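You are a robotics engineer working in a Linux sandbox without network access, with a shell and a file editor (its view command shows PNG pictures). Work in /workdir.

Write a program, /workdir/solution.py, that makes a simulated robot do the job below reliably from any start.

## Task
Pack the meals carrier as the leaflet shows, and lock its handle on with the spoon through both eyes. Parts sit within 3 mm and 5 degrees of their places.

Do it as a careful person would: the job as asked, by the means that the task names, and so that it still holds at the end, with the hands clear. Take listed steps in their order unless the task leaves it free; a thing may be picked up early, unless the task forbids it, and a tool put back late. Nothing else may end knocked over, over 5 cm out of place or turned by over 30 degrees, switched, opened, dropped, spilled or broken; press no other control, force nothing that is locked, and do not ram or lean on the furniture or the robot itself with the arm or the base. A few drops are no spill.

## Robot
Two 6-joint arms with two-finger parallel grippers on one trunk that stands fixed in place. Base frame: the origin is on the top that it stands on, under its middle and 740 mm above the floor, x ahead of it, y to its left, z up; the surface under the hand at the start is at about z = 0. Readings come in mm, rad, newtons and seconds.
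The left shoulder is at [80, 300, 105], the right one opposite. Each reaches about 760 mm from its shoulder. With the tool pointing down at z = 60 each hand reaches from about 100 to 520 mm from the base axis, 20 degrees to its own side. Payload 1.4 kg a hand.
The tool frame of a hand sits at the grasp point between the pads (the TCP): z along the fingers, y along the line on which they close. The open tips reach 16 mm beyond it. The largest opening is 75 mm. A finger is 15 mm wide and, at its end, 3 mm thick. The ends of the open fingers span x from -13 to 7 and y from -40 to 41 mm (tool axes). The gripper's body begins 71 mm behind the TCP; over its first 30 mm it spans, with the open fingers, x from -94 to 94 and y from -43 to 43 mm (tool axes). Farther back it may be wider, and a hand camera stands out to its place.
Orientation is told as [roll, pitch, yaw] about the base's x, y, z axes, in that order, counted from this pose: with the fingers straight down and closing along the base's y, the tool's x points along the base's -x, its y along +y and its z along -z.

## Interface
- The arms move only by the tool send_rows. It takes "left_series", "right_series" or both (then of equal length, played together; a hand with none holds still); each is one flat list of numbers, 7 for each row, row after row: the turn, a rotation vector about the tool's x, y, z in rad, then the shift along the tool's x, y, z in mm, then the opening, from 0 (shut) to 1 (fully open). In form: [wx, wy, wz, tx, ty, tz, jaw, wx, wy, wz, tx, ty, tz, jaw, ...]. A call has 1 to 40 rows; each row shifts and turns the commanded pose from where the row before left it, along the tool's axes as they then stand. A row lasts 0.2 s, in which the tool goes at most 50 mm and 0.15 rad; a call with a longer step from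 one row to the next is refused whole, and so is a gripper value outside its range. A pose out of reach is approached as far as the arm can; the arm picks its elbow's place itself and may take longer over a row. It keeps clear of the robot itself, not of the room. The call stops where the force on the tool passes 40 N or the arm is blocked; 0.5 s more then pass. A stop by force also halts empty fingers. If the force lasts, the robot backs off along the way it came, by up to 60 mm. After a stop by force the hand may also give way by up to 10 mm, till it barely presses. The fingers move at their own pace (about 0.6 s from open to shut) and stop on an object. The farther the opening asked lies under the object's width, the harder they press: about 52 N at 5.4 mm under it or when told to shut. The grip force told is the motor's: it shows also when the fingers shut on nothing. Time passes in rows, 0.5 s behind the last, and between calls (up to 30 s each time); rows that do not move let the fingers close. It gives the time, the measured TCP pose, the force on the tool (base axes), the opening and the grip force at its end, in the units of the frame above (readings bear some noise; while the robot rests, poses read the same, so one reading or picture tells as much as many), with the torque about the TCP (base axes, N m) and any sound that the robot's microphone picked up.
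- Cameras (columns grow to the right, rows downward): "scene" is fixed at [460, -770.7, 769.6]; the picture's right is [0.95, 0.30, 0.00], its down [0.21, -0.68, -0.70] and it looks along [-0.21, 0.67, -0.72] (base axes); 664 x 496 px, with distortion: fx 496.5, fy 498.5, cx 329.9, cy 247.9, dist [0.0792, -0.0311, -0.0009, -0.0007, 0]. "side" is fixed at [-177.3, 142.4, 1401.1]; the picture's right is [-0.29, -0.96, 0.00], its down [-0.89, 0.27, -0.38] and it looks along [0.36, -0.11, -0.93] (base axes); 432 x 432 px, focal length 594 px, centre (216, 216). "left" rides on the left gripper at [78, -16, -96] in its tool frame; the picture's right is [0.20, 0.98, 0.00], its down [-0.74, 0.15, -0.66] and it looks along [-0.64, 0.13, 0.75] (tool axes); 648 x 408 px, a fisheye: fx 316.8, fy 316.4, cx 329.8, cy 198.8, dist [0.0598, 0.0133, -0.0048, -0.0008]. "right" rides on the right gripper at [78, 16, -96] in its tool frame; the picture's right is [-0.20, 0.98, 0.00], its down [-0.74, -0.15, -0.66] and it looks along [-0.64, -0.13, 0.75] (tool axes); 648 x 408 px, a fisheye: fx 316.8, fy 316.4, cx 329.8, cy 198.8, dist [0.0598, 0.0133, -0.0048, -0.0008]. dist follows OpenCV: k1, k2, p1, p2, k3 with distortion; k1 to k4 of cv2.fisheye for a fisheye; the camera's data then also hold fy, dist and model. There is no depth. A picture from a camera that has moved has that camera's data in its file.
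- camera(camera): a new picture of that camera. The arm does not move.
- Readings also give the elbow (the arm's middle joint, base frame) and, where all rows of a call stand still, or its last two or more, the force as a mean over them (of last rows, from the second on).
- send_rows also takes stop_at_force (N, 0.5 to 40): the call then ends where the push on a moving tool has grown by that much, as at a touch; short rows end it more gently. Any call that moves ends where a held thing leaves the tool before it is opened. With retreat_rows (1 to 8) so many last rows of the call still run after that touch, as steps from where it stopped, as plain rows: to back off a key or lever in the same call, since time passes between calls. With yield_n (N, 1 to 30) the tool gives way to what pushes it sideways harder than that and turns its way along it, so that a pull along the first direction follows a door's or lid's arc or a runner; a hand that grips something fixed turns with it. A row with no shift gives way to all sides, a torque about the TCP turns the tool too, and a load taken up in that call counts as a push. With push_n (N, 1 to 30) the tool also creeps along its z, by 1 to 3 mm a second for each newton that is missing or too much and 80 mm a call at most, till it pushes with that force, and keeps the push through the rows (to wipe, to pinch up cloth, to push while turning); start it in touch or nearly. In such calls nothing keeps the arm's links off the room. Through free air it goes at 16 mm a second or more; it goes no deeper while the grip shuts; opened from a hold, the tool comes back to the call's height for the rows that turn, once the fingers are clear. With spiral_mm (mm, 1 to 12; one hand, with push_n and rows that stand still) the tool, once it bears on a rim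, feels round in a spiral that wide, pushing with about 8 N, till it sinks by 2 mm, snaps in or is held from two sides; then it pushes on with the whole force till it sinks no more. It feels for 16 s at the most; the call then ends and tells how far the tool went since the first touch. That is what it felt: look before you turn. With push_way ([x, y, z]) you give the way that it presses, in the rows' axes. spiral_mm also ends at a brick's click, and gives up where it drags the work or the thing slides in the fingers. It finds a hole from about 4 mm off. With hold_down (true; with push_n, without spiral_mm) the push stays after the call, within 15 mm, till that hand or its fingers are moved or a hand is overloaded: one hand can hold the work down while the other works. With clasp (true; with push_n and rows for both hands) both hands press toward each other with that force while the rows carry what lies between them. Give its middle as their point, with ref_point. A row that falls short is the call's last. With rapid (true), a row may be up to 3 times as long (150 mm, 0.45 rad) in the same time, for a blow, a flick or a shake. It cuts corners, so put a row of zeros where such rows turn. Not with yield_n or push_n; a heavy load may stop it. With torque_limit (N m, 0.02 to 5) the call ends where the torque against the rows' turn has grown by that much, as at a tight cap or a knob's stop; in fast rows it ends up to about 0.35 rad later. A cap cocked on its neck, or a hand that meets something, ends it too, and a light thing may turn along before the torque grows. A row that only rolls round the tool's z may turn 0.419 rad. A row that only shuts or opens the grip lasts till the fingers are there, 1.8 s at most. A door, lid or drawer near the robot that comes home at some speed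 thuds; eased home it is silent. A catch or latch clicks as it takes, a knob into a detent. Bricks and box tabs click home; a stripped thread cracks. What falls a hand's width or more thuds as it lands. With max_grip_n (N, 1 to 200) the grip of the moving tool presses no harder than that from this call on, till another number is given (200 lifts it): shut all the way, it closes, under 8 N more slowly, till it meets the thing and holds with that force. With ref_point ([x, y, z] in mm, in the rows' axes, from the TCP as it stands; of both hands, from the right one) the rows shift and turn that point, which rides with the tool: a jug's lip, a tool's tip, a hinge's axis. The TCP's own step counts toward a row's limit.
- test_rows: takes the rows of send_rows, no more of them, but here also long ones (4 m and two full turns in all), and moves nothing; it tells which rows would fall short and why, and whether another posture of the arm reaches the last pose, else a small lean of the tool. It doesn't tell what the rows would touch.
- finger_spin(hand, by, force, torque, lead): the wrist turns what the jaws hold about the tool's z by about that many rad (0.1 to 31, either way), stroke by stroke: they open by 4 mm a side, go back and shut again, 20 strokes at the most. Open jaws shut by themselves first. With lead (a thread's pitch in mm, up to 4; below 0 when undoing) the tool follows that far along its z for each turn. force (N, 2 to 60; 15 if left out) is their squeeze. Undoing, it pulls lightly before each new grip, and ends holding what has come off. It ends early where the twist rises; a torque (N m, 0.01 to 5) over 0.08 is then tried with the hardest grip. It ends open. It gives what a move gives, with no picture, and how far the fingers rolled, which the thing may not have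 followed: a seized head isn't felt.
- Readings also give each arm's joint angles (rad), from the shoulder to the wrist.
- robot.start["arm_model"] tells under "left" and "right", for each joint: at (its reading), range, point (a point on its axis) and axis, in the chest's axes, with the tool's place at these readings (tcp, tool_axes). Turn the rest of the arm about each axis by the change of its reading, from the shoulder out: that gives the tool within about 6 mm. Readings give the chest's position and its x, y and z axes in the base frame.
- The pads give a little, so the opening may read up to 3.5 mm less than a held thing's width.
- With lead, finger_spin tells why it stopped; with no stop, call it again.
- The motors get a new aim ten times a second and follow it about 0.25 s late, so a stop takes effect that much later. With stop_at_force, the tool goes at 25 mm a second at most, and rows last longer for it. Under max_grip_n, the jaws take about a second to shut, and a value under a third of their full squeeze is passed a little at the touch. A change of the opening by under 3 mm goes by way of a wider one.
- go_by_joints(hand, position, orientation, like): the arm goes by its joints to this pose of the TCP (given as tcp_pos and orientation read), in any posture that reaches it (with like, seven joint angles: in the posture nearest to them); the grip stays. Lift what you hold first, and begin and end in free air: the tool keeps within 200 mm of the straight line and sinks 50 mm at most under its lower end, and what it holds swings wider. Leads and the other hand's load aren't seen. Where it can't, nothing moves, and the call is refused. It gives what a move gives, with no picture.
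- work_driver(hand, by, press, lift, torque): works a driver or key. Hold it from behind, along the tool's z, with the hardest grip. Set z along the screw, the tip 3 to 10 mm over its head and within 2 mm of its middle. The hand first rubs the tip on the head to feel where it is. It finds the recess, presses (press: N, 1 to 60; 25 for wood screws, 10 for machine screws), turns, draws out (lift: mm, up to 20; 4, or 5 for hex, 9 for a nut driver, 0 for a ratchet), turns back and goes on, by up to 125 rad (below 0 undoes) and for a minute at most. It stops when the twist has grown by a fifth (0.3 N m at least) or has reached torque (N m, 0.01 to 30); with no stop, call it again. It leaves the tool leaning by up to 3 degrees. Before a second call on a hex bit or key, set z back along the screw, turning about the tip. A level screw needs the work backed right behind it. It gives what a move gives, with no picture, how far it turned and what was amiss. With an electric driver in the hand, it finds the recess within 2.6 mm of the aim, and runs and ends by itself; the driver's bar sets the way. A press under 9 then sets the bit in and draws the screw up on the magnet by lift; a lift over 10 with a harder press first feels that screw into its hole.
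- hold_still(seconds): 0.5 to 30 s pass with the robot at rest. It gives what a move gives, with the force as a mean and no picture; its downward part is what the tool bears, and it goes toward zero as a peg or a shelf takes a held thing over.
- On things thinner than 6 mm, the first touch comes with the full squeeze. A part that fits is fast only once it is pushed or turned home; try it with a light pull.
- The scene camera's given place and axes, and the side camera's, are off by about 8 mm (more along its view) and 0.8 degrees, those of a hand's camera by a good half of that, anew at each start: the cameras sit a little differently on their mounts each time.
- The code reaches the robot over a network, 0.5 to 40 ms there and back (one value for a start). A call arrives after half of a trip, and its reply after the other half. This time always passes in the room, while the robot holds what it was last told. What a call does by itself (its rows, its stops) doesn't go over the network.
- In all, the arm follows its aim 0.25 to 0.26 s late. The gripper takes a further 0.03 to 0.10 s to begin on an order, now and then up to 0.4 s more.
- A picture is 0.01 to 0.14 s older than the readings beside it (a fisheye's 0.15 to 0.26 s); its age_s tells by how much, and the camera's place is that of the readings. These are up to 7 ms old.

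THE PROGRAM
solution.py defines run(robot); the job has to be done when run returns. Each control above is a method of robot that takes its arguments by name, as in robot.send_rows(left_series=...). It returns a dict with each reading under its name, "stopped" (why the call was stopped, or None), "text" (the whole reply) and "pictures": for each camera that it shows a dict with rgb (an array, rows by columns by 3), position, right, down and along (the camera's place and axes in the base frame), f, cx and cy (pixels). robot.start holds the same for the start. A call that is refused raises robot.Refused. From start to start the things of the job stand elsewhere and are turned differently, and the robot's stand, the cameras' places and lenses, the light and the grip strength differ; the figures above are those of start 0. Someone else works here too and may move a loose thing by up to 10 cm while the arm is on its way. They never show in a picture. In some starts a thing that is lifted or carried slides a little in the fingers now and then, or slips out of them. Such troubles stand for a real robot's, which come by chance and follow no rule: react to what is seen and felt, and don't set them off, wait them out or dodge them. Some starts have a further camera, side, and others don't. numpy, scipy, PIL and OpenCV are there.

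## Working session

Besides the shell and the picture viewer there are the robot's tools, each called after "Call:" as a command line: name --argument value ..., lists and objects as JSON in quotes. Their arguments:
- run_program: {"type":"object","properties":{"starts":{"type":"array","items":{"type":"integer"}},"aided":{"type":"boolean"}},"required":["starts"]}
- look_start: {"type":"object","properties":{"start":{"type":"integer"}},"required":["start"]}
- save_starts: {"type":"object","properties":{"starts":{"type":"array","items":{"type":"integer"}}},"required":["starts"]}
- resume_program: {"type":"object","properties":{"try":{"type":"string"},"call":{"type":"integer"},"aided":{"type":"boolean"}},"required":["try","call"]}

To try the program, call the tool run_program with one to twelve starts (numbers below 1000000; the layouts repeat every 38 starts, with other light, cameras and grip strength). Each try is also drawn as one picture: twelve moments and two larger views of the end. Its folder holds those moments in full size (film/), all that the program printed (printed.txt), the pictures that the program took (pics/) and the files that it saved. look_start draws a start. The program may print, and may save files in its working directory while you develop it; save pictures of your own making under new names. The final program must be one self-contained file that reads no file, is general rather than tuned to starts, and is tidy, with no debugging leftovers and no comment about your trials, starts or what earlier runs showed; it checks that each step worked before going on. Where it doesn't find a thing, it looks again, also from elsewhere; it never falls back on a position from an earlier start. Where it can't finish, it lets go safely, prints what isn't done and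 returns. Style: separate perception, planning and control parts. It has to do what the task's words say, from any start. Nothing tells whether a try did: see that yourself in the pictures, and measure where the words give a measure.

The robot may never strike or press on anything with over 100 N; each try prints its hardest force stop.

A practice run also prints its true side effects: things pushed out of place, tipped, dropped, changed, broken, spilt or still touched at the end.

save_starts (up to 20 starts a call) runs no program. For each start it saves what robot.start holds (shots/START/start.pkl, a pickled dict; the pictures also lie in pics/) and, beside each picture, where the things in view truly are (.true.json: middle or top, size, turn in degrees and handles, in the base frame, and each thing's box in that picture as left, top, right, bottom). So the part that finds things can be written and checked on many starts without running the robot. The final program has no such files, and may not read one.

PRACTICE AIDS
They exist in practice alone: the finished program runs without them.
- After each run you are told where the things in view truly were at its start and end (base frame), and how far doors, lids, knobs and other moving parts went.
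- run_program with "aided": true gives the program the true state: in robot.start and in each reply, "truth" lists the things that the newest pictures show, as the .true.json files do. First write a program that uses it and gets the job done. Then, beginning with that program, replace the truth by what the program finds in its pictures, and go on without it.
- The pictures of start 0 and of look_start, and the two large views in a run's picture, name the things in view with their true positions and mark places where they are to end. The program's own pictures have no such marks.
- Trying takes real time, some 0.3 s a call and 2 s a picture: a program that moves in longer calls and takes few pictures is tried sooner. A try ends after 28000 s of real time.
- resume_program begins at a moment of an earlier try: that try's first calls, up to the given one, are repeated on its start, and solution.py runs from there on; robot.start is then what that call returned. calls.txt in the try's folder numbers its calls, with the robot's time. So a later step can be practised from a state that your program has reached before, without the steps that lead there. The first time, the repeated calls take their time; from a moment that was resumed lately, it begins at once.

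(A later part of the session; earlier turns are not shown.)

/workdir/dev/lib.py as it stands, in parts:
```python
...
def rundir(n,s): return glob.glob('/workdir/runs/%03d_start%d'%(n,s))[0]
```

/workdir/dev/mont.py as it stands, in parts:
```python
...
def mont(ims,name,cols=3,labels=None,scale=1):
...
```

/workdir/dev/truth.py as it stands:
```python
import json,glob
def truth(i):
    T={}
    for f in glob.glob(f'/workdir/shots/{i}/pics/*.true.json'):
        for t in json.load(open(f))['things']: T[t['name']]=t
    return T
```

```bash
cd /workdir && cat src/44_finder.py src/54_layout.py; cat dev/devtools.py
```

```text
# =============================================================================
# Perception: finding things on the table
# =============================================================================

CELL = 3.0
TABLE_CORNERS = np.array([(30.0, -690.0), (790.0, 790.0)])
# Redness and yellowness of what a thing holds or is made of, and how far above its foot that is seen.
TINTS = {"dal tin": (0.11, 0.27, 23), "curry tin": (0.33, 0.1, 22), "cup": (0.33, 0.06, 24),
         "rice tin": (0.01, 0.03, 25), "empty tin": (0, 0.02, 25), "lid": (0, 0.02, 8), "frame": (0, 0.02, 5)}
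SEARCH_ORDER = ("dal tin", "curry tin", "cup", "leaflet", "handle", "spoon", "rest", "frame", "lid", "empty tin", "rice tin")
SURE, LIKELY = 0.72, 0.55  # merits of a find


def grid(corners, cell, height=0.0):
    xs, ys = (np.arange(low, high, cell) for low, high in corners.T)
    return np.stack(np.meshgrid(xs, ys, [height], indexing="ij"), -1)[:, :, 0]


def table_in_view(belief, hand, picture, places):
    """Which places of a grid a picture shows, were there no parts on the table."""
    points = apply(inverse(belief.pose(hand + " camera")), places).reshape(-1, 3)
    shown = in_view(belief, hand, picture, points, set(SHAPES) - {"leaflet"})
    return shown.reshape(places.shape[:2]).astype(np.float32)


def tint_match(rgb, name):
    red, green, blue = np.moveaxis(rgb.astype(np.float32), -1, 0)
    total, (redness, yellowness, _) = red + green + blue + 15, TINTS[name]
    miss = np.hypot((red - green) / total - redness, (green - blue) / total - yellowness)
    return np.exp(-0.5 * (miss / (0.05 + 0.2 * np.hypot(redness, yellowness))) ** 2)


class Overlay:
    """A picture laid over a grid on the table, to try a shape at every place at once."""

    def __init__(self, belief, view, corners):
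        belief.track(view.readings)
        self.picture, self.to_camera = view.picture, inverse(belief.pose(view.hand + " camera"))
        self.places = grid(corners, CELL)
        shown = table_in_view(belief, view.hand, view.picture, self.places[1::3, 1::3] + 20 * UP)
        self.shown = cv2.resize(shown, self.places.shape[1::-1])
        self.levels, self.maps = {}, {}

    def _level(self, z):
        """The pixels of the grid at a height, and their change along x, y and z."""
        if z not in self.levels:
            here, above = (self.picture.project(apply(self.to_camera, self.places + height * UP)).astype(np.float32)
                           for height in (z, z + CELL))
            self.levels[z] = here, np.stack([*np.gradient(here, axis=(0, 1)), above - here])
        return self.levels[z]

    def _edges(self, z, tangent):
        """Where an edge of this direction stands out from its surroundings."""
        heading = round(np.arctan2(tangent[1], tangent[0]) / np.pi * EDGE_BINS) if abs(tangent[2]) < 0.99 else 0
        key = z, round(tangent[2], 1), heading % (2 * EDGE_BINS if tangent[2] else EDGE_BINS)
        if key not in self.maps:
            pixels, slopes = self._level(z)
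            normals = np.tensordot(tangent.astype(np.float32), slopes, 1)[..., ::-1] * np.float32([1, -1])
            near = np.maximum(0, 1 - self.picture.edge_distance(pixels, normals).astype(np.float32) / 4.5)
            self.maps[key] = near - cv2.blur(near, (15, 15))
        return self.maps[key]

    def guesses(self, name, stances, allowed):
        """The two places where the thing fits best, each as score and pose."""
        shape = SHAPES[name]
        chosen = np.linspace(0, len(shape.points) - 1, 48).astype(int)
        best, stance_at = np.full(self.shown.shape, -1, np.float32), np.zeros(self.shown.shape, int)
        for k, stance in enumerate(stances):
            total = np.zeros_like(best)
            for point, tangent in zip(apply(stance, shape.points[chosen]), shape.tangents[chosen] @ stance[:3, :3].T):
                cells = np.rint(point[:2] / CELL).astype(int)
                source, target = (tuple(slice(max(0, c), max(0, n + c)) for c, n in zip(sign * cells, total.shape))
                                  for sign in (1, -1))
                total[target] += self._edges(round(point[2]), tangent)[source]
            stance_at[total > best] = k
            best = np.maximum(best, total)
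        window = (int(shape.radius / CELL) | 1,) * 2
        score = best / len(chosen) * np.minimum(1, 1.6 * cv2.blur(self.shown, window)) * allowed(self.places)
        if name in TINTS:
            colours = self.picture.sample(self.picture.rgb, self._level(TINTS[name][2])[0])
            score *= 0.2 + cv2.blur(tint_match(colours, name), window)
        for _ in range(2):
            cell = np.unravel_index(score.argmax(), score.shape)
            yield score[cell], pose(p=self.places[cell]) @ stances[stance_at[cell]]
            score[np.linalg.norm(self.places - self.places[cell], axis=-1) < 30] = 0


def stances(name):
    """The ways a thing may stand at one place. The leaflet faces the robot."""
    shape = SHAPES[name]
    low, high = (-2.1, -1.05) if name == "leaflet" else (0, shape.symmetry + 1e-6)
    return [pose(rot_z(yaw)) for yaw in np.arange(low, high, 6 / shape.radius)]


def looks_right(belief, views, name):
    """Whether a thing has its colour, and a pale tin its filling."""
    if name not in TINTS:
        return True
    tints, signs = [], []
    for view in views:
        belief.track(view.readings)
        picture, seen_pose = view.picture, belief.relation(view.hand + " camera", name)[0]

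        def shown(edges):
            return edges[in_view(belief, view.hand, picture, apply(seen_pose, edges[:, :3]), [name])
                         & ~SHAPES[name].solids[0].hides(edges[:, :3], inverse(seen_pose)[:3, 3])]

        face, floor = shown(circle(0.6 * SHAPES[name].radius, TINTS[name][2], 24)), shown(circle(TIN_BORE, 2.5, 36))
        floor = floor[(unit(floor[:, :3] - inverse(seen_pose)[:3, 3]) * unit(floor[:, :3])).sum(1) > 0.16]
        if len(face):
            tints += list(tint_match(picture.colours(apply(seen_pose, face[:, :3])), name))
        if len(floor):
            signs += list(bareness(picture, seen_pose, floor))
    DEV.looks(name, tints, signs)  # DEV
    if name in ("rice tin", "empty tin") and (len(signs) < 6 or (np.median(signs) > 0) != (name == "empty tin")):
        return False
    return len(tints) >= 8 and np.mean(tints) > 0.3


def bareness(picture, seen_pose, floor):
    """Positive where a tin shows its floor's sharp edge, negative where bright rice hides the lower wall."""
    outline = Outline(picture, seen_pose, floor[:, :3], floor[:, 3:])
    offset, strength, _ = picture.edges_across(outline.pixels, outline.normals, 0.8)
    lower, upper = (picture.colours(apply(seen_pose, floor[:, :3] + height * UP)).sum(1) + 15 for height in (8, 27))
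    return np.minimum(strength * (np.abs(offset) < 1.5), 12) / 6 - 1 - 6 * np.log(lower / upper)


def weigh(belief, views, name, guess):
    """Try a guess from the first view against all of them: its merit, and the belief that it leads to."""
    trial, showing, seen, expected = copy.deepcopy(belief), [], 0.0, 0.0
    trial.put(name, guess, on_table(25, 0.08 if SHAPES[name].symmetry else 0))
    for view in views:
        trial.track(view.readings)
        fit, H = match(trial, view, name)
        share = len(fit.points) / len(SHAPES[name].points)
        if share > 0.15 and fit.support > GOOD_SUPPORT:
            trial.absorb(H, fit.information, fit.pull)
            showing.append(view)
        if not showing:
            return 0.0, None
        share *= min(1.0, 450 / np.linalg.norm(fit.expected[:3, 3])) ** 2
        seen, expected = seen + share * fit.support, expected + share
    return seen / (expected + 0.12) * looks_right(trial, showing, name), trial


def find(belief, views, name, corners, most):
    """Search some views for a missing thing on the table, and believe in it if a place has enough merit."""
    scene = copy.deepcopy(belief)

    def allowed(places):
        others = [other for other in scene.things if other in TINTS and scene.parent[other] is None]
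        return np.all([np.linalg.norm(places - scene.pose(other)[:3, 3], axis=-1) > SHAPES[other].radius + 10
                       for other in others], axis=0)

    guesses = [(score, guess, view) for view in views
               for score, guess in Overlay(scene, view, corners).guesses(name, stances(name), allowed)]
    guesses.sort(key=lambda entry: -entry[0])
    best, tried = None, []
    for score, guess, view in guesses:
        if len(tried) < 6 and most < SURE and score > 0.08 and sum(gap_between(guess, T)[0] < 25 for T in tried) < 2:
            tried.append(guess)
            merit, trial = weigh(scene, sorted(views, key=lambda other: (other is not view, other.hand != view.hand)), name, guess)
            DEV.guess(name, score, guess, merit)  # DEV
            if merit > most:
                best, most = trial, merit
    if best:
        best.track(belief.readings)
        vars(belief).update(vars(best))


def find_missing(belief, views, corners, merits=(SURE, LIKELY)):
    """Sure finds come first: they gauge the arms, and no look-alike can take their places."""
    for merit, name in itertools.product(merits, SEARCH_ORDER):
        if name in belief.missing:
            find(belief, views, name, corners, merit)


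def gauge(belief, views):
    """The first finds were linearised far from the truth: weigh all their evidence anew."""
    readings, verdicts = belief.readings, {}
    belief.doubt_all()
    for view in views:
        belief.track(view.readings)
        observe_fingers(belief, view)
        for name in SEARCH_ORDER:
            seen = observe(belief, view, name) if name in belief.things else None
            verdicts[name] = verdicts.get(name) if seen is None else seen
    belief.track(readings)
    for name, seen in verdicts.items():
        if not seen:
            belief.forget(name)
# =============================================================================
# Planning: where the frame should stand, and what has to make room for it
# =============================================================================

MOVE_COST = 1.2  # of one more pick and set-down, against the awkwardness of a way
EASY = 4.5
ELBOW_ROOM = 16.0


def table_gaps(belief, name, places):
    """For each other thing, the gap that a part would leave to it at each of these places."""
    distances = {"robot": cdist(places[:, :2], [(0, 0)] + [arm_base(hand)[:2] for hand in HANDS]).min(1) - 70}
    for other in belief.things:
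        if other != name and belief.parent[other] is None:
            to_other = inverse(belief.pose(other))
            distances[other] = np.min([SHAPES[other].distance(apply(to_other, places + z * UP)) for z in (3, 7, 25)], 0)
    return {other: distance - SHAPES[name].radius for other, distance in distances.items()}


def is_free(belief, name, place):
    return name == "spoon" or min(table_gaps(belief, name, place[None, :3, 3]).values()) > ELBOW_ROOM / 2


def spread_out(places, costs, apart):
    """Indices of the cheapest places that lie apart from each other."""
    chosen = []
    for k in np.argsort(costs)[:np.isfinite(costs).sum()]:
        if not chosen or np.linalg.norm(places[chosen] - places[k], axis=1).min() > apart:
            chosen.append(k)
    return chosen


def free_spots(belief, name, site=None):
    """Poses at which a part may stand for a while, near ones first, all clear of a site for the frame."""
    if name == "spoon":
        return [belief.pose("rest") @ turn for turn in turns("rest")]
    here = belief.pose(name)
    places = np.array(list(itertools.product(range(150, 531, 15), np.arange(belief.room.right + 90, belief.room.left - 90, 15), [0])))
    gaps = np.min(list(table_gaps(belief, name, places).values()), 0)
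    costs = np.linalg.norm(places - here[:3, 3], axis=1) + 4 * np.maximum(0, 45 - gaps)
    if site is not None:
        gaps = np.minimum(gaps, np.linalg.norm(places - site[:3, 3], axis=1) - SHAPES[name].radius - 95)
    chosen = spread_out(places, np.where(gaps > ELBOW_ROOM, costs, np.inf), 55)
    yaws = yaw_of(here) + np.radians([0, 30, -30, 60, -60, 90] if SHAPES[name].symmetry else [0])
    return [pose(rot_z(yaw), places[k]) for k in chosen[:14] for yaw in yaws]


def parking_spot(belief, name):
    """Where a part that is in the fingers can be put down with ease."""
    spots = free_spots(belief, name)
    costs = [plan_delivery(belief, name, spot)[1] + 0.05 * k for k, spot in enumerate(spots)]
    if min(costs, default=np.inf) == np.inf:
        raise Setback(f"there is no place to put the {name} down")
    return spots[np.argmin(costs)]


def plan_stopover(belief, name, place=None):
    """Where to put a part down on its way, None if one transfer does better, and the cost of it all."""
    picks = plan_picks(belief, name)
    best, least = None, plan_transfer(belief, name, place, picks).cost
    if least > EASY and name != "spoon" and belief.parent[name] is None:
        for spot in free_spots(belief, name):
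            cost = MOVE_COST + plan_transfer(belief, name, spot, picks).cost
            if cost < least - 1:
                cost += plan_transfer(belief.with_thing(name, spot), name, place).cost
                if cost < least:
                    best, least = spot, cost
                if least < EASY:
                    break
    return best, least


def plan_clearing(belief, site, blockers):
    """The moves, each a name and a pose, that bring the frame to a site; their costs; and the scene after them."""
    moves, costs = [], []
    for name in blockers:
        picks = plan_picks(belief, name)
        options = [(plan_transfer(belief, name, spot, picks).cost + 0.03 * k, spot)
                   for k, spot in enumerate(free_spots(belief, name, site))]
        cost, spot = min(options, key=lambda option: option[0], default=(np.inf, site))
        moves, costs, belief = moves + [(name, spot)], costs + [cost], belief.with_thing(name, spot)
    stopover, cost = plan_stopover(belief, "frame", site)
    moves += [("frame", place) for place in (stopover, site) if place is not None]
    return moves, costs + [cost], belief.with_thing("frame", site)


def packing_costs(belief):
    """How awkward each part is to pack with the frame where it stands."""
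    for name in PACKING_ORDER:
        yield min(20.0, plan_stopover(belief, name)[1])
        belief = belief.with_thing(name, seat_of(belief, name), "frame")


def frame_sites(belief):
    """Poses for the frame at which the handle and the spoon can be fitted, each with a rank and what is in the way."""
    bare = belief.imagine()
    for name in PARTS[:-2]:
        bare.forget(name)
    picks = {name: plan_picks(bare, name) for name in ("spoon", "handle")}
    places = np.array(list(itertools.product(range(180, 481, 10), range(-200, 301, 10), [0])))
    gaps = table_gaps(belief, "frame", places)
    crowding = np.zeros(len(places))
    for name, gap in gaps.items():
        removal = 1.5 * MOVE_COST if name in PACKING_ORDER[:-1] else np.inf
        crowding += np.where(gap > ELBOW_ROOM, 1.5 * np.maximum(0, 1 - gap / 60) ** 2, removal)
    sites = []
    for k in spread_out(places, crowding, 38) if picks["spoon"] else []:
        reach, options = places[k] - arm_base(picks["spoon"][0].hand), []
        for turn in (-0.4, -0.15, 0.1, 0.35, 0.7):
            site = pose(rot_z(np.arctan2(reach[1], reach[0]) + turn), places[k])
            scene = bare.with_thing("frame", site)
            cost = plan_transfer(scene, "spoon", picks=picks["spoon"]).cost
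            if cost < np.inf:
                options.append((cost + min(EASY, plan_transfer(scene, "handle", picks=picks["handle"]).cost), site))
        if options:
            cost, site = min(options, key=lambda option: option[0])
            sites.append((cost + crowding[k], site, [name for name, gap in gaps.items() if gap[k] <= ELBOW_ROOM]))
    return sorted(sites, key=lambda site: site[0])


def plan_layout(belief):
    """The moves after which the frame stands, and is turned, so that the hands can do every step."""
    costs = list(packing_costs(belief))
    best, least = [], np.linalg.norm(costs) + sum(costs[-2:]) - MOVE_COST
    DEV.site(least, [], costs)  # DEV
    for count, (rank, site, blockers) in enumerate(frame_sites(belief)[:20]):
        if least < 4 + 1.2 * count or least < rank + 1.5:
            break
        moves, costs, scene = plan_clearing(belief, site, blockers)
        for cost in packing_costs(scene):
            costs.append(cost)
            if rank + np.linalg.norm(costs) > least:
                break
        else:
            best, least = moves, rank + np.linalg.norm(costs)
        DEV.site(rank + np.linalg.norm(costs), moves, costs)  # DEV
    return best
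import pickle,time
np.set_printoptions(precision=2,suppress=True,linewidth=170)
TRUE={'frame':'carrier frame','rice tin':'boiled rice tin','dal tin':'dal tin','curry tin':'chicken curry tin','empty tin':'empty tin','cup':'pickle cup','lid':'carrier lid','handle':'carrier handle','spoon':'locking spoon','rest':'spoon rest','leaflet':'leaflet'}
def true_pose(t): return pose(rot_z(np.radians(t['yaw'])),(*t['centre'][:2],0))
def true_belief(T):
    b=Belief({h:(HOME,75.) for h in HANDS})
    for n,k in TRUE.items():
        if k in T: b.put(n,true_pose(T[k]),on_table(1))
    if T: b.open_room()
    return b
import os,traceback,sys,builtins
def ps(T): return '[%.1f %.1f %.1f | %.1f %.1f y%.1f]'%(*T[:3,3],*np.degrees(T[:2,2]),np.degrees(yaw_of(T)))
class DEV:
    truth={};n=0;t=0;log=[];quiet=False;save=False;calls=0;out=None;steps=[];fits=[];sites=[];gates=[];ck=0;moved={};keys=set()
    def note(*a):
        if DEV.out: builtins.print('%4.0f'%DEV.t,*a,file=DEV.out,flush=True)
        elif not DEV.quiet: builtins.print(*a)
    def site(tot,m,c): DEV.sites.append((tot,'tot %.1f %s %s'%(tot,' '.join('%s(%d,%d,%d)'%(n[:5],*T[:2,3],np.degrees(yaw_of(T))) for n,T in m),np.round(c,1))))
    def reply(arm,r):
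        DEV.t=r['t'];DEV.log.append((r['t'],arm.hand,arm.aim.copy(),arm.belief.joints[arm.hand].copy(),r[arm.hand+'_force'],r[arm.hand+'_finger_gap'],arm.belief.held_by(arm.hand)))
        ex={k:v for k,v in r.items() if k not in DEV.keys and 'mean' not in k and 'allow a turn' not in k}
        if ex or r['stopped']: print('REPLY t=%.1f'%r['t'],r['stopped'],ex)
    gl=[];lk=''
    def looks(n,t,f): DEV.lk=' t%.2f'%np.mean(t or [0])+(' f%.2f/%d'%(np.median(f),len(f)) if f else '')
    def guess(n,s,g,m):
        DEV.note('  guess',n,'s%.2f (%d,%d) m%.2f%s'%(s,*g[:2,3],m,DEV.lk));DEV.lk=''
    def found(c):
        b=c.belief;DEV.note('FOUND',' '.join('%s(%d,%d,%d)'%(n[:5],*b.pose(n)[:2,3],np.degrees(yaw_of(b.pose(n))))+('~%.0f'%np.hypot(*(b.pose(n)[:2,3]-DEV.truth[TRUE[n]]['centre'][:2])) if TRUE[n] in DEV.truth else '') for n in b.things),'missing',b.missing)
    def step(arm,miss,way,turn,step,steer,count):
        DEV.steps.append((DEV.t,arm.hand,arm.belief.held_by(arm.hand),miss,way,turn.copy(),step,steer,count,arm.trim.copy(),arm.posture))
        DEV.note('      step',arm.hand[0],int(step),'S' if steer else 'P',way.round(1),'miss',miss.round(1),'turn %.0f'%(1e3*np.linalg.norm(turn)),'trim',arm.trim[:3].round(1))
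    def gate(miss,a): DEV.gates.append((miss,a));DEV.note('  gate',miss.round(1),'%.0f'%(a*1e3))
    def errand(n,p):
        if DEV.sites: DEV.note('layout',min(DEV.sites)[1]);DEV.sites=[]
        DEV.note('ERRAND',n,'seat' if p is None else ps(p))
    def fit(b,v,n,f,dist):
        if DEV.quiet: return
        k=getattr(v.picture,'k',-1)
        if not f.count: DEV.note('   #%d %s %s nofit'%(k,v.hand[0],n));return
        d=log_pose(inverse(f.expected)@f.pose);T=b.pose(v.hand+' camera')@f.pose
        rel=ps(inverse(b.pose('frame'))@T) if n!='frame' and 'frame' in b.parent and np.linalg.norm((T-b.pose('frame'))[:2,3])<(200 if n=='spoon' else 105) else 'W'+ps(T)
        DEV.note('   #%d %s %-9s n%d sup %.2f z%.1f d %.1f/%.1f'%(k,v.hand[0],n,f.count,f.support,f.surprise,np.linalg.norm(d[:3]),np.degrees(np.linalg.norm(d[3:]))),rel,'DIST%.1f'%dist if dist else '')
        DEV.fits.append((k,v.hand,n,b.parent[n],f.count,f.support,f.surprise,d,dist))
        if DEV.save:
            if not hasattr(v.picture,'im'): v.picture.im=cv2.resize(v.picture.rgb,None,fx=2,fy=2,interpolation=cv2.INTER_CUBIC)
            for p,h in zip(v.picture.project(apply(f.pose,f.dbg[0])),f.dbg[-1]): cv2.circle(v.picture.im,tuple(np.rint(p*2+.5).astype(int).tolist()),1,(255,255,0) if h>.5 else (255,0,255),-1)
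            cv2.imwrite('v%03d.jpg'%k,v.picture.im[...,::-1],[1,80])
    def seated(p,n):
        t,f=DEV.truth.get(TRUE[n]),DEV.truth.get(TRUE['frame'])
        DEV.note('SEATED',n,'%.2f'%seat_error(p.belief,n),ps(p.belief.local[n]),*(('true',apply(inverse(true_pose(f)),t['centre']).round(1),t.get('tilt'),f['centre'],f['yaw']) if t else ()))
    def checkpoint(j):
        DEV.note('== ck%d call %d'%(DEV.ck,DEV.calls))
        B=dict(j.belief.__dict__,room=tuple(j.belief.room))
        pickle.dump((B,{h:{k:v for k,v in a.__dict__.items() if k not in('robot','belief')} for h,a in j.crew.arms.items()},{k:v for k,v in j.__dict__.items() if k not in('crew','belief')},DEV.calls,DEV.n,DEV.ck,DEV.truth,DEV.keys,RNG.bit_generator.state),open('ck%d.pkl'%DEV.ck,'wb'));DEV.ck+=1
class Spy:
    def __init__(s,r): s.r=r;s.start=r.start;s.Refused=r.Refused
    def __getattr__(s,k):
        def f(**a):
            DEV.calls+=1;o=getattr(s.r,k)(**a)
            for t in o.get('truth') or []: DEV.truth[t['name']]=t
            if k=='camera': DEV.pic=o['pictures'][a['camera']]
            return o
        return f
_snap=Crew.snap
def snap(s,h):
    v=_snap(s,h);v.picture.k=DEV.n
    pickle.dump(dict(hand=h,pic={k:x for k,x in DEV.pic.items() if k!='rgb'},png=cv2.imencode('.jpg',DEV.pic['rgb'],[1,97])[1],readings=v.readings,belief=dict(s.belief.__dict__,room=tuple(s.belief.room),covariance=s.belief.covariance.astype(np.float32)),truth=DEV.truth,t=DEV.t,call=DEV.calls),open('s%03d.pkl'%DEV.n,'wb'));DEV.n+=1
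    return v
Crew.snap=snap
def restore(robot,path):
    B,A,J,DEV.calls,DEV.n,DEV.ck,DEV.truth,DEV.keys,RNG.bit_generator.state=pickle.load(open(path,'rb'))
    robot.start=pickle.load(open('/workdir/shots/0/start.pkl','rb'));j=Job(robot);j.belief.__dict__.update(B,room=Room(*B['room']));j.__dict__.update(J)
    for h in HANDS: j.crew.arms[h].__dict__.update(A[h])
    return j
_run=run
def print(*a,**k):
    builtins.print(*a,**k)
    if DEV.out: DEV.note('!!',*a)
def run(robot):
    DEV.keys=set(robot.start)|{'stopped','text','truth','pictures'};DEV.out=open('trace.txt','w');DEV.save=True
    for t in robot.start.get('truth') or []: DEV.truth[t['name']]=t
    t0=time.time()
    try: _run(Spy(robot))
    except Exception: print('EXC',[(f.name,f.lineno) for f in traceback.extract_tb(sys.exc_info()[2])],repr(sys.exc_info()[1]));DEV.note(traceback.format_exc())
    pickle.dump((DEV.log,DEV.steps,DEV.fits,DEV.gates),open('log.pkl','wb'));print('END t=%.0f real %.0f cpu %.0f pics %d calls %d'%(DEV.t,time.time()-t0,time.process_time(),DEV.n,DEV.calls))
```

```bash
cd /workdir; cat dev/lib.py; cat dev/exp.py; cat dev/ed.py
```

```text
import glob,pickle,time,sys
for f in sorted(glob.glob('/workdir/src/*.py'))+['/workdir/dev/mont.py','/workdir/dev/truth.py','/workdir/dev/devtools.py']: exec(compile(open(f).read(),f,'exec'))
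np.set_printoptions(precision=2,suppress=True,linewidth=170)
def load_views(r,ks=range(12)):
    S=[pickle.load(open(r+'/s%03d.pkl'%k,'rb')) for k in ks]
    for s in S:
        if 'png' in s: s['pic']['rgb']=cv2.imdecode(s['png'],1)
    return [View(s['hand'],Picture(s['pic']),s['readings']) for s in S],S
def belief_of(s):
    b=Belief(s['readings']);b.__dict__.update(s['belief']);b.room=Room(*b.room);b.covariance=b.covariance.astype(float);return b
def ck(r,k):
    B=pickle.load(open(r+'/ck%d.pkl'%k,'rb'))[0];b=Belief({h:(HOME,75.) for h in HANDS});b.__dict__.update(B,room=Room(*B['room']));return b
def rundir(n,s): return glob.glob('/workdir/runs/%03d_start%d'%(n,s))[0]
def _run(robot):
    c=Crew(robot);b=c.belief;h='right';arm=c.arms[h]
    for x in HANDS: c.arms[x].follow(Space(b,x).way_up(),rest=0)
    for x in HANDS: c.go_home(x)
    for n,k in TRUE.items(): b.put(n,true_pose(DEV.truth[k]),on_table(1))
    b.open_room();R=[];rng=np.random.default_rng(int(robot.start['left_tcp_pos'][0]*10))
    T1=tool_pose(h,np.array([0.702, -0.553, 1.89, 1.275, 1.394, -0.593]));w1=unit(np.array([.28,.96,0]))
    T2=pose(rot_z(1.)@rot_y(-.35)@FINGERS_DOWN,(380,-80,130))
    cases=[('spoon',T1,w1,T1[:3,:3].T@(187*w1)),('spoon',pose(p=110*w1)@T1,w1,T1[:3,:3].T@(187*w1)),('tin',T2,-UP,np.array([0,50,30.]))]
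    D=1e-3*np.array([2.2,3.8,4.2,3.6,3.3,3.2])
    def rows(aim,n,**o):
        s=[]
        for T in [tool_pose(h,aim)]*n:
            d=inverse(arm.command)@T;u,m=Rotation.from_matrix(d[:3,:3]).as_rotvec().round(4),d[:3,3].round(1);arm.command=arm.command@pose(rot(u),m);s+=[*u.tolist(),*m.tolist(),1]
        arm._take(robot.send_rows(right_series=s,**o));arm.aim=aim
    C=dict(old=None,g5=(.5,0,4,0),f5=(.5,1,4,0),f3=(.3,1,4,0),f5s=(.5,1,4,1),f5l=(.5,1,7,0))
    for nm,T0,way,pt in cases:
      for k,P in C.items():
        arm.trim=np.zeros(6);c.travel(h,b.joints_for(h,pose(p=-way*30)@T0));trim=np.zeros(6)
        for cyc in range(4):
            G=T0@pose(rot(rng.normal(size=3)*.004),rng.normal(size=3)*.6);M=[]
            if P is None:
                arm.advance(pose(p=-way*12)@G,pt);arm.advance(G,pt,4.01);M.append(apply(G,pt)-apply(arm.tool,pt))
                for d in (4,8): T=pose(p=way*d)@G;arm.follow([b.joints_for(h,T)],STEADY,1);M.append(apply(T,pt)-apply(arm.tool,pt))
            else:
                g,f,st,saf=P
                for d in ([-21] if cyc==0 else [])+([-12,-8,-4] if st==4 else [-14,-7])+[0,4,8]:
                    T=pose(p=way*d)@G;q=b.joints_for(h,T)
                    rows(q+trim+f*np.clip(2*(q-b.joints[h]),-D,D),1 if saf else 2,**(dict(stop_at_force=30) if saf else {}));arm.posture=q
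                    if d<=0: trim+=(.9 if d==-21 else g)*(q-b.joints[h])
                    if d>=0: M.append(apply(T,pt)-apply(arm.tool,pt))
            R.append((nm,k,cyc,M))
    pickle.dump(R,open('R.pkl','wb'))
def sub(f,a,b):
    f='/workdir/'+f;s=open(f).read();assert a in s,(f,a);open(f,'w').write(s.replace(a,b))
def between(f,a,z,b):
    f='/workdir/'+f;s=open(f).read();i=s.index(a);j=s.index(z,i) if z else len(s);open(f,'w').write(s[:i]+b+s[j:])
```

View /workdir/dev/leaf.png

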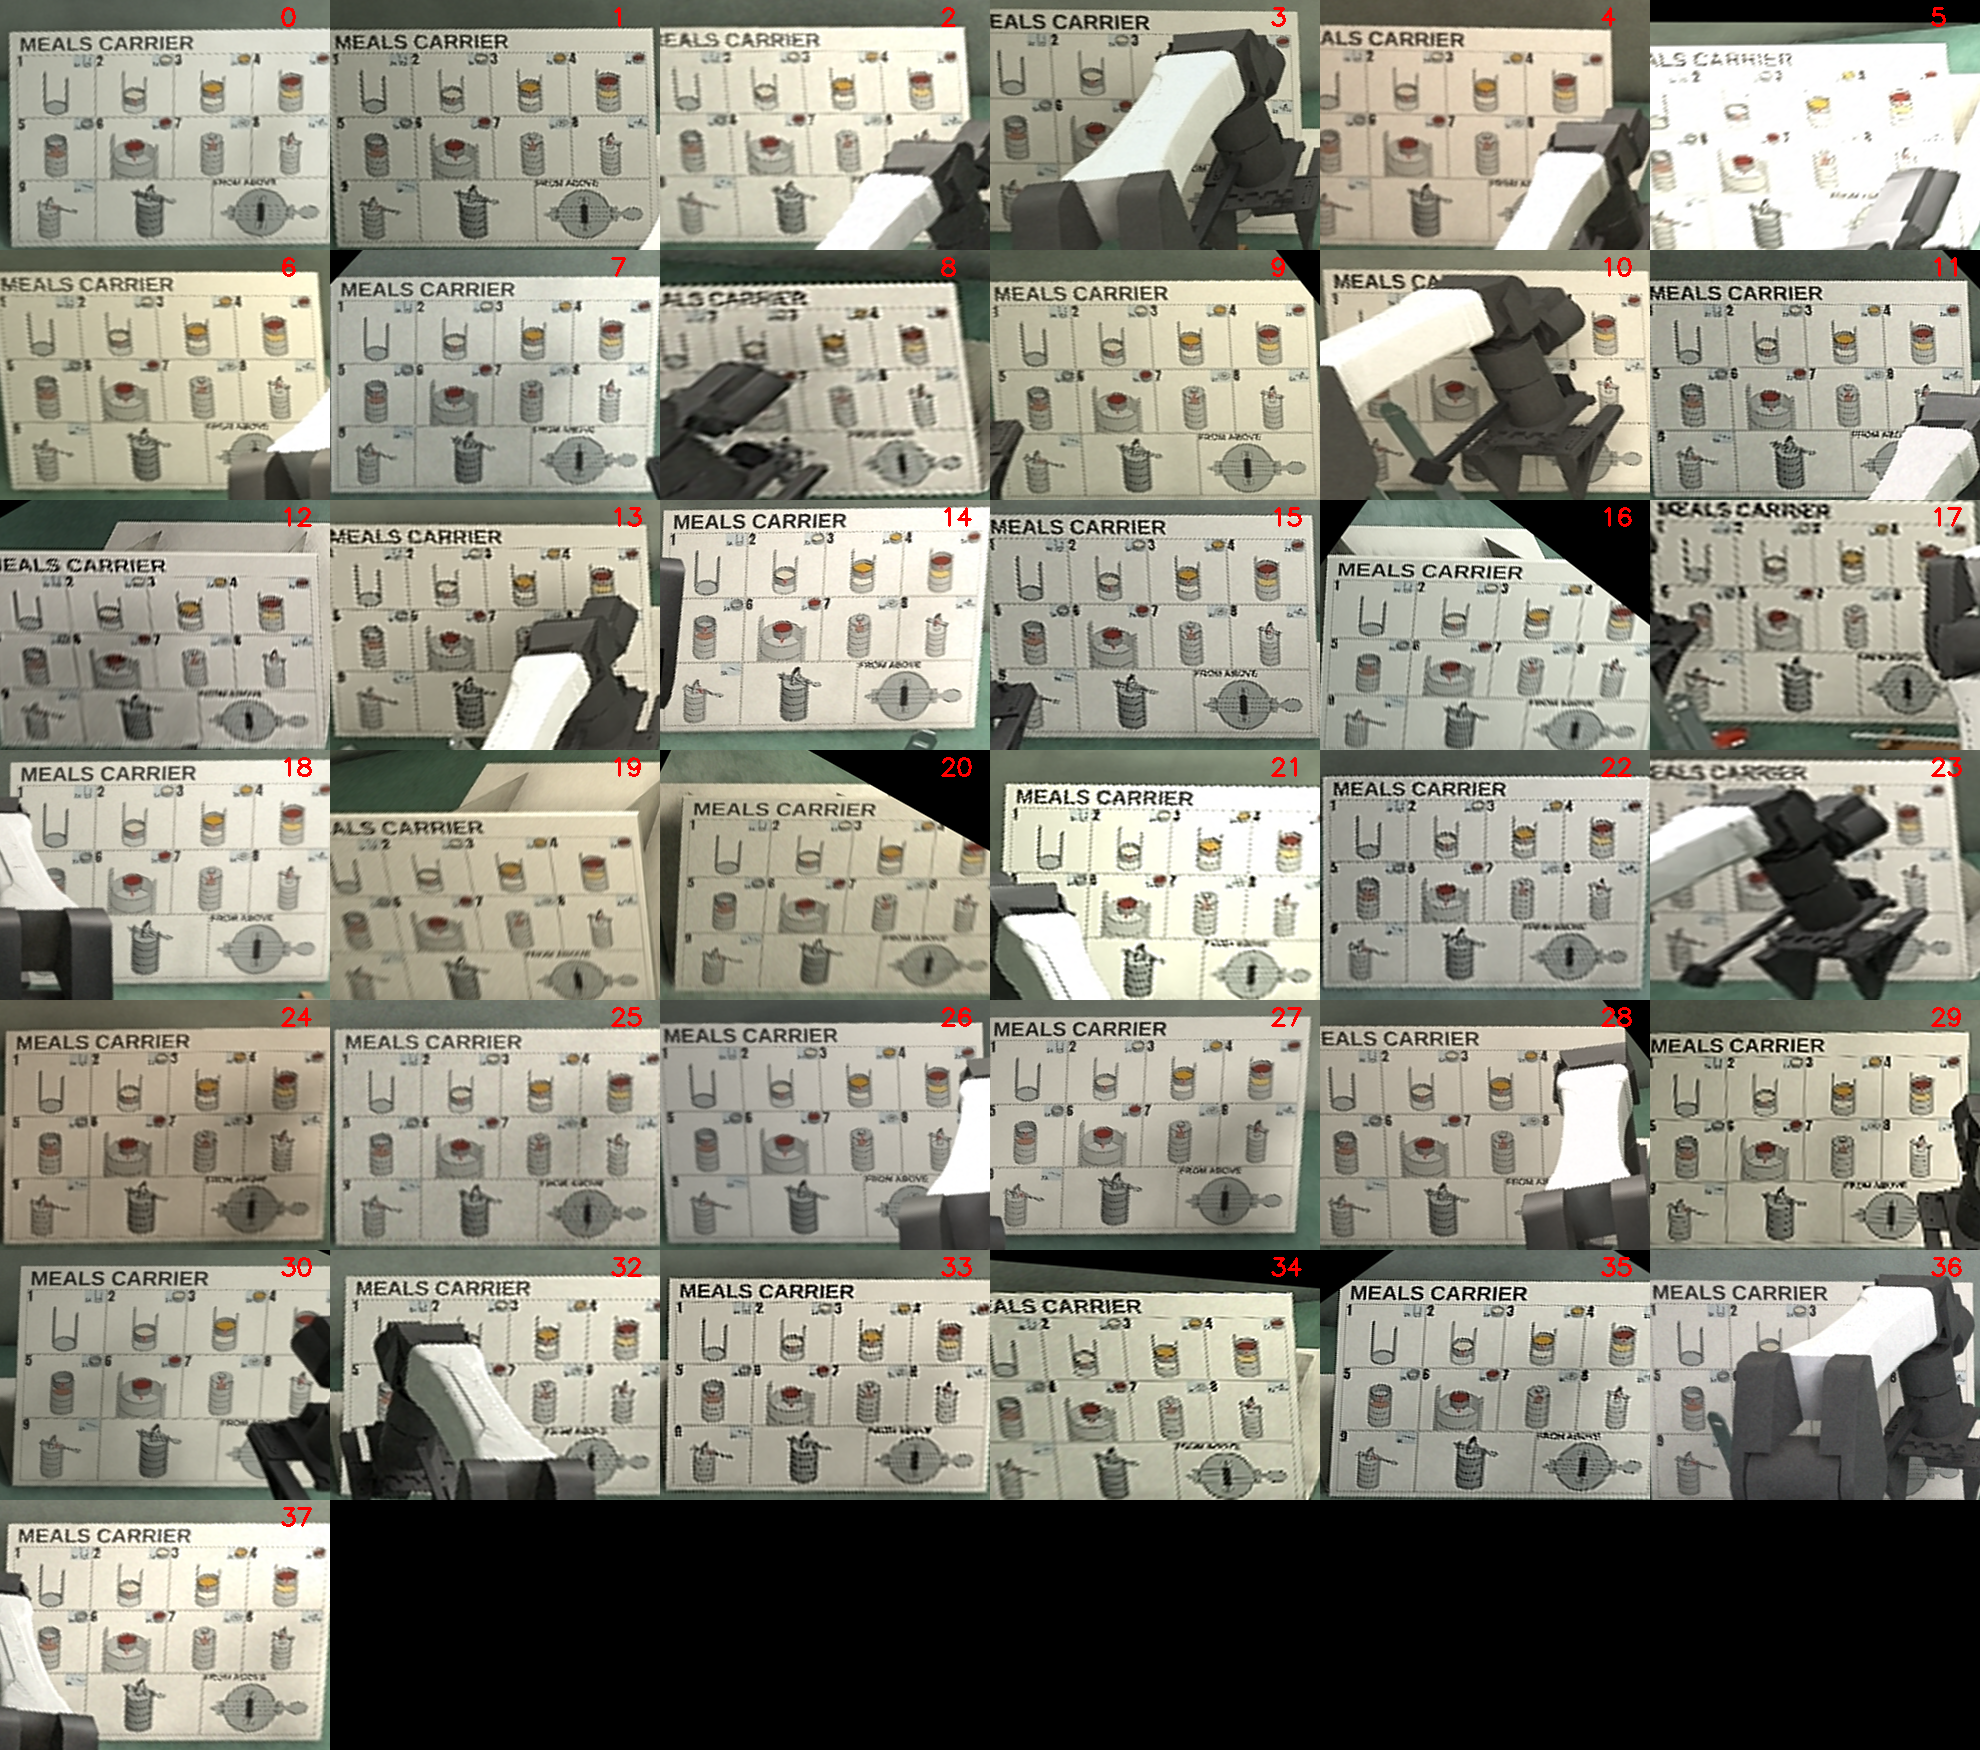

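```bash
cd /workdir && ls runs/015_start38 | grep -v "^s[0-9]\|^v[0-9]" | head -40; grep -v "step \|   #\|guess" runs/015_start38/trace.txt | cut -c1-170
```

```text
calls.txt
ck0.pkl
ck1.pkl
ck10.pkl
ck11.pkl
ck12.pkl
ck2.pkl
ck3.pkl
ck4.pkl
ck5.pkl
ck6.pkl
ck7.pkl
ck8.pkl
ck9.pkl
film
film.png
log.pkl
pics
printed.txt
solution.py
trace.txt
   0 == ck0 call 0
  88 FOUND frame(369,-34,101)~1 rice (212,61,0)~1 dal t(119,-112,0)~2 curry(222,295,0)~2 empty(335,-280,0)~2 cup(317,-447,0)~3 lid(548,278,0)~1 handl(402,197,64)~1 spoon(
  88 layout tot 6.7 frame(360,10,65) [0.5 1.1 1.1 1.1 0.1 3.  0.6 0.5 1.9]
  88 ERRAND frame [360.0 10.0 0.0 | 0.0 0.0 y66.0]
 138   gate [-0.2  0.5 -1.2] 3
 140 left grip 2.8
 149 !! REPLY t=149.0 stopped in row 2 (left hand): the held thing left the tool; the commanded pose is now the measured one {'stopped in row 2 (left hand)': 'the held th
 149 !! Setback: the left arm stopped: stopped in row 2 (left hand): the held thing left the tool; the commanded pose is now the measured one
 149 == ck1 call 51
 172 FOUND frame(364,15,99)~3 rice (212,61,0)~1 dal t(119,-112,0)~2 curry(222,295,0)~2 empty(335,-280,0)~2 cup(316,-447,0)~3 lid(548,278,0)~1 handl(402,197,64)~1 spoon(45
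 172 layout tot 6.7 frame(360,10,65) [0.3 1.1 1.1 1.1 0.1 3.  0.6 0.5 1.9]
 172 ERRAND frame [360.0 10.0 0.0 | 0.0 0.0 y66.0]
 212   gate [ 0.4  1.1 -0.1] 7
 215 left grip 2.8
 224 cost 0.0
 246   gate [-0.4  1.1 -0.7] 5
 248 held [361.5 9.1 0.5 | -0.3 0.3 y65.8]
 262 == ck2 call 122
 262 layout tot 5.4  [1.1 1.2 1.1 0.1 3.  0.6 0.5 1.9]
 262 ERRAND rice tin seat
 296   gate [ 0.   0.1 -1.2] 2
 299 right grip 3.9
 308 cost 0.3
 331   gate [ 3.1 -0.5 -3.7] 83
 336   gate [-0.7 -0.2 -0.2] 4
 351   gate [ 0.4 -0.6 -0.4] 2
 352 held [-0.4 -0.6 5.3 | -0.1 0.2 y-149.9]
 377 SEATED rice tin 0.27 [-0.4 -0.7 4.9 | -0.0 0.1 y-149.7] true [-0.9 -0.4 29. ] 0 [363.0, 9.0, 110.0] 66.0
 377 == ck3 call 206
 377 ERRAND dal tin seat
 397   gate [-0.3  0.8  0. ] 5
 400 right grip 3.8
 409 cost 0.6
 429   gate [-1.5  0.6 -0.2] 9
 440   gate [-2.7 -0.7 -2.5] 37
 446   gate [-0.4  0.7  0.7] 14
 448 held [0.6 0.0 47.3 | -0.1 0.2 y-119.9]
 468 SEATED dal tin 0.23 [0.4 0.2 47.0 | 0.1 -0.1 y-119.9] true [ 0.9  0.4 71. ] 0 [363.0, 9.0, 110.0] 66.0
 468 == ck4 call 284
 468 ERRAND curry tin seat
 490   gate [ 0.4 -0.2 -0.3] 7
 493 left grip 2.8
 502 cost 0.3
 524   gate [-1.5  1.4 -0.7] 8
 535   gate [0.2 0.7 0.1] 7
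 537 held [-0.7 -0.4 89.9 | 0.1 0.4 y-170.0]
 558 SEATED curry tin 0.43 [-0.7 -0.8 89.2 | -0.0 -0.0 y-169.9] true [ -0.9  -0.4 113. ] 0 [363.0, 9.0, 110.0] 66.0
 558 == ck5 call 357
 558 ERRAND empty tin seat
 578   gate [0.1 0.2 0.3] 5
 580 right grip 3.4
 589 cost 0.0
 610   gate [0.2 1.4 0.1] 2
 621   gate [-0.4 -0.6 -0.3] 1
 626   gate [-0.8 -0.  -1.5] 10
 628 held [0.2 -1.2 131.5 | 0.2 -0.1 y-20.1]
 648 SEATED empty tin 0.18 [0.0 -0.7 130.9 | 0.2 -0.3 y-20.0] true [  0.   0. 155.] 0 [363.0, 9.0, 110.0] 66.0
 648 == ck6 call 435
 648 ERRAND cup seat
 669   gate [-0.5 -0.   0.5] 5
 672 right grip 46.2
 681 cost 2.7
 705   gate [1.1 0.4 1.6] 4
 711   gate [ 1.6  0.4 -0.1] 6
 716   gate [ 1.2 -0.4  0.7] 6
 722   gate [-0.4  0.3 -0.4] 9
 723 held [1.1 -0.8 136.5 | -0.8 -0.8 y20.1]
 739 SEATED cup 0.31 [0.8 -1.1 136.2 | -0.4 -0.4 y20.0] true [  0.4  -0.9 150. ] 0 [363.0, 9.0, 110.0] 66.0
 739 == ck7 call 517
 739 ERRAND lid seat
 760   gate [ 0.7 -0.1 -0.1] 5
 763 left grip 36.7
 772 cost 0.3
 788   gate [-1.6  0.7  0.7] 85
 794   gate [0.4 0.5 0.2] 69
 800   gate [-0.2  0.8 -0.1] 64
 806   gate [ 0.5 -0.5  0.2] 67
 811   gate [-0.6  0.2 -0.1] 68
 811 !! Setback: the left hand does not come into line
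 811 == ck8 call 582
 814 ERRAND lid seat
 814 cost 0.3
 833   gate [-0.4  1.  -1.4] 6
 842   gate [-0.8  0.2 -0.5] 8
 848   gate [-0.3 -0.4  0.1] 10
 849 held [-0.0 -1.8 173.4 | 0.0 -0.1 y-89.8]
 862 SEATED lid 0.38 [0.1 -1.3 173.5 | 0.1 0.1 y-89.8] true [  0.4  -0.9 185. ] 0 [363.0, 9.0, 110.0] 66.0
 862 == ck9 call 630
 862 ERRAND handle seat
 882   gate [ 0.5 -0.1 -0.4] 10
 884 left grip 14.0
 893 cost 0.0
 906   gate [-0.4  0.9  0.9] 6
 910   gate [-0.2 -0.6 -1.2] 16
 915 held [-0.4 0.8 198.2 | -0.2 -0.4 y0.0]
 924 SEATED handle 0.58 [-1.0 1.3 197.6 | 0.1 -0.0 y0.1] true [ -0.8   1.8 227. ] 0 [363.0, 9.0, 110.0] 66.0
 924 == ck10 call 686
 924 ERRAND spoon seat
 943   gate [ 0.1 -0.6 -1. ] 3
 946 right grip 6.2
 947 !! Setback: the fingers did not close on the spoon
 947 == ck11 call 703
 955 ERRAND spoon seat
 966   gate [-0.5 -0.3 -0.1] 6
 969 right grip 6.2
 970 !! Setback: the fingers did not close on the spoon
 970 == ck12 call 723
 978 ERRAND spoon seat
 990   gate [-0.6  1.4  1.1] 5
 995   gate [0.4 0.5 1.5] 10
 998 right grip 25.8
1007 cost 0.1
1022   gate [-2.4  0.5 -0.2] 8
1041   gate [ 0.5 -0.8 -1.1] 17
1046   gate [-0.  -0.9 -1.2] 27
1051   gate [-0.1  0.6 -1.6] 10
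1056   gate [ 0.1  0.3 -0.1] 18
1062 held [-20.8 -0.7 178.6 | 0.3 -1.3 y-179.8]
1083 SEATED spoon 0.41 [-19.3 -0.8 178.1 | 0.1 1.0 y-179.7] true [-19.2   1.3 201. ] 0 [363.0, 9.0, 110.0] 66.0
1091 !! The carrier is packed and locked.
1091 !! END t=1091 real 1385 cpu 301 pics 171 calls 834
```

```bash
cd /workdir && awk '$1>=930 && $1<=1010' runs/015_start38/trace.txt | grep -v "step " | cut -c1-150; cat dev/mont.py
```

```text
 932    #147 r spoon     n92 sup 0.85 z1.0 d 1.5/0.3 W[460.3 -274.0 0.7 | -0.2 -0.2 y-85.8] 
 932    #147 r rest      n63 sup 0.77 z1.9 d 0.7/0.2 W[459.5 -272.9 -0.7 | 0.0 -0.2 y94.3] 
 943    #148 r spoon     n92 sup 0.81 z1.1 d 1.0/0.3 W[459.7 -274.0 0.9 | -0.2 0.1 y-85.5] 
 943   gate [ 0.1 -0.6 -1. ] 3
 946 right grip 6.2
 947 !! Setback: the fingers did not close on the spoon
 947 == ck11 call 703
 955 ERRAND spoon seat
 955    #149 r spoon     n92 sup 0.83 z0.8 d 4.1/0.2 W[455.4 -273.2 0.2 | -0.0 -0.1 y-85.4] 
 955    #149 r rest      n62 sup 0.80 z1.4 d 1.1/0.2 W[460.2 -272.0 -0.5 | -0.0 -0.2 y94.4] 
 966    #150 r spoon     n92 sup 0.78 z0.9 d 1.0/0.2 W[455.3 -274.5 0.7 | -0.2 0.1 y-85.4] 
 966   gate [-0.5 -0.3 -0.1] 6
 969 right grip 6.2
 970 !! Setback: the fingers did not close on the spoon
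 970 == ck12 call 723
 978 ERRAND spoon seat
 978    #151 r spoon     n76 sup 0.85 z1.5 d 7.4/1.9 W[447.4 -273.3 0.3 | 0.1 -0.2 y-83.5] 
 978    #151 r rest      n62 sup 0.79 z0.7 d 0.6/0.1 W[460.2 -272.9 0.2 | -0.1 -0.0 y94.4] 
 990    #152 r spoon     n92 sup 0.77 z1.0 d 0.8/0.1 W[447.0 -274.4 0.6 | -0.1 0.0 y-83.5] 
 990   gate [-0.6  1.4  1.1] 5
 995    #153 r spoon     n92 sup 0.75 z0.7 d 0.8/0.2 W[447.5 -274.9 -0.0 | -0.1 0.0 y-83.7] 
 995   gate [0.4 0.5 1.5] 10
 998 right grip 25.8
1007    #154 r spoon     n54 sup 0.87 z0.7 d 1.1/1.3 W[448.0 -275.2 81.7 | 1.2 0.5 y-83.6] 
1007 cost 0.1
import numpy as np,cv2
def mont(ims,name,cols=3,labels=None,scale=1):
    H=max(i.shape[0] for i in ims);W=max(i.shape[1] for i in ims);out=[]
    for k,im in enumerate(ims):
        o=np.zeros((H,W,3),np.uint8);o[:im.shape[0],:im.shape[1]]=im if im.ndim==3 else im[...,None]
        if scale!=1:o=cv2.resize(o,None,fx=scale,fy=scale,interpolation=cv2.INTER_CUBIC if scale>1 else cv2.INTER_AREA)
        if labels is not None: cv2.putText(o,str(labels[k]),(4,16),0,.5,(255,255,0),1,cv2.LINE_AA)
        out.append(o)
    while len(out)%cols: out.append(out[0]*0)
    cv2.imwrite('/workdir/dev/'+name,np.vstack([np.hstack(out[k:k+cols]) for k in range(0,len(out),cols)])[...,::-1])
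def plot(x,y,title='',line=False,size=(300,280),c=None):
    W,H=size;im=np.full((H,W,3),255,np.uint8);x=np.asarray(x,float);y=np.asarray(y,float)
    x0,x1,y0,y1=x.min(),x.max()+1e-9,y.min(),y.max()+1e-9
    X=lambda v:int(30+(v-x0)/(x1-x0)*(W-40));Y=lambda v:int(H-20-(v-y0)/(y1-y0)*(H-40))
    for a,b,hor in((x0,x1,0),(y0,y1,1)):
        s=10**np.floor(np.log10((b-a)/3));s*=[1,2,5][int((b-a)/s>8)+int((b-a)/s>16)]
        for v in np.arange(np.ceil(a/s),b/s)*s:
            col=(120,)*3 if abs(v)<1e-9 else (220,)*3
            if hor: cv2.line(im,(30,Y(v)),(W,Y(v)),col);cv2.putText(im,'%g'%round(v,4),(0,Y(v)+4),0,.35,(0,0,0))
            else: cv2.line(im,(X(v),15),(X(v),H-20),col);cv2.putText(im,'%g'%round(v,4),(X(v)-8,H-5),0,.35,(0,0,0))
    for k in range(len(x)):
        cv2.circle(im,(X(x[k]),Y(y[k])),2,(0,0,200) if c is None else [(0,0,200),(220,0,0),(0,150,0),(200,120,0)][int(c[k])%4],-1)
        if line and k: cv2.line(im,(X(x[k-1]),Y(y[k-1])),(X(x[k]),Y(y[k])),(0,0,200))
    cv2.putText(im,title,(35,12),0,.42,(200,0,0));return im
```

```bash
cd /workdir && export OMP_NUM_THREADS=1 OPENBLAS_NUM_THREADS=1 && cat > dev/t.py <<'E'
exec(open('/workdir/dev/lib.py').read())
r=rundir(15,38)
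ims=[cv2.imread(r+'/v%03d.jpg'%k)[...,::-1][250:816,330:1000] for k in (148,150,153,154)]
mont(ims,'a.png',2,labels=[148,150,153,154])
E
python dev/t.py && echo ok
```

```text
ok
```

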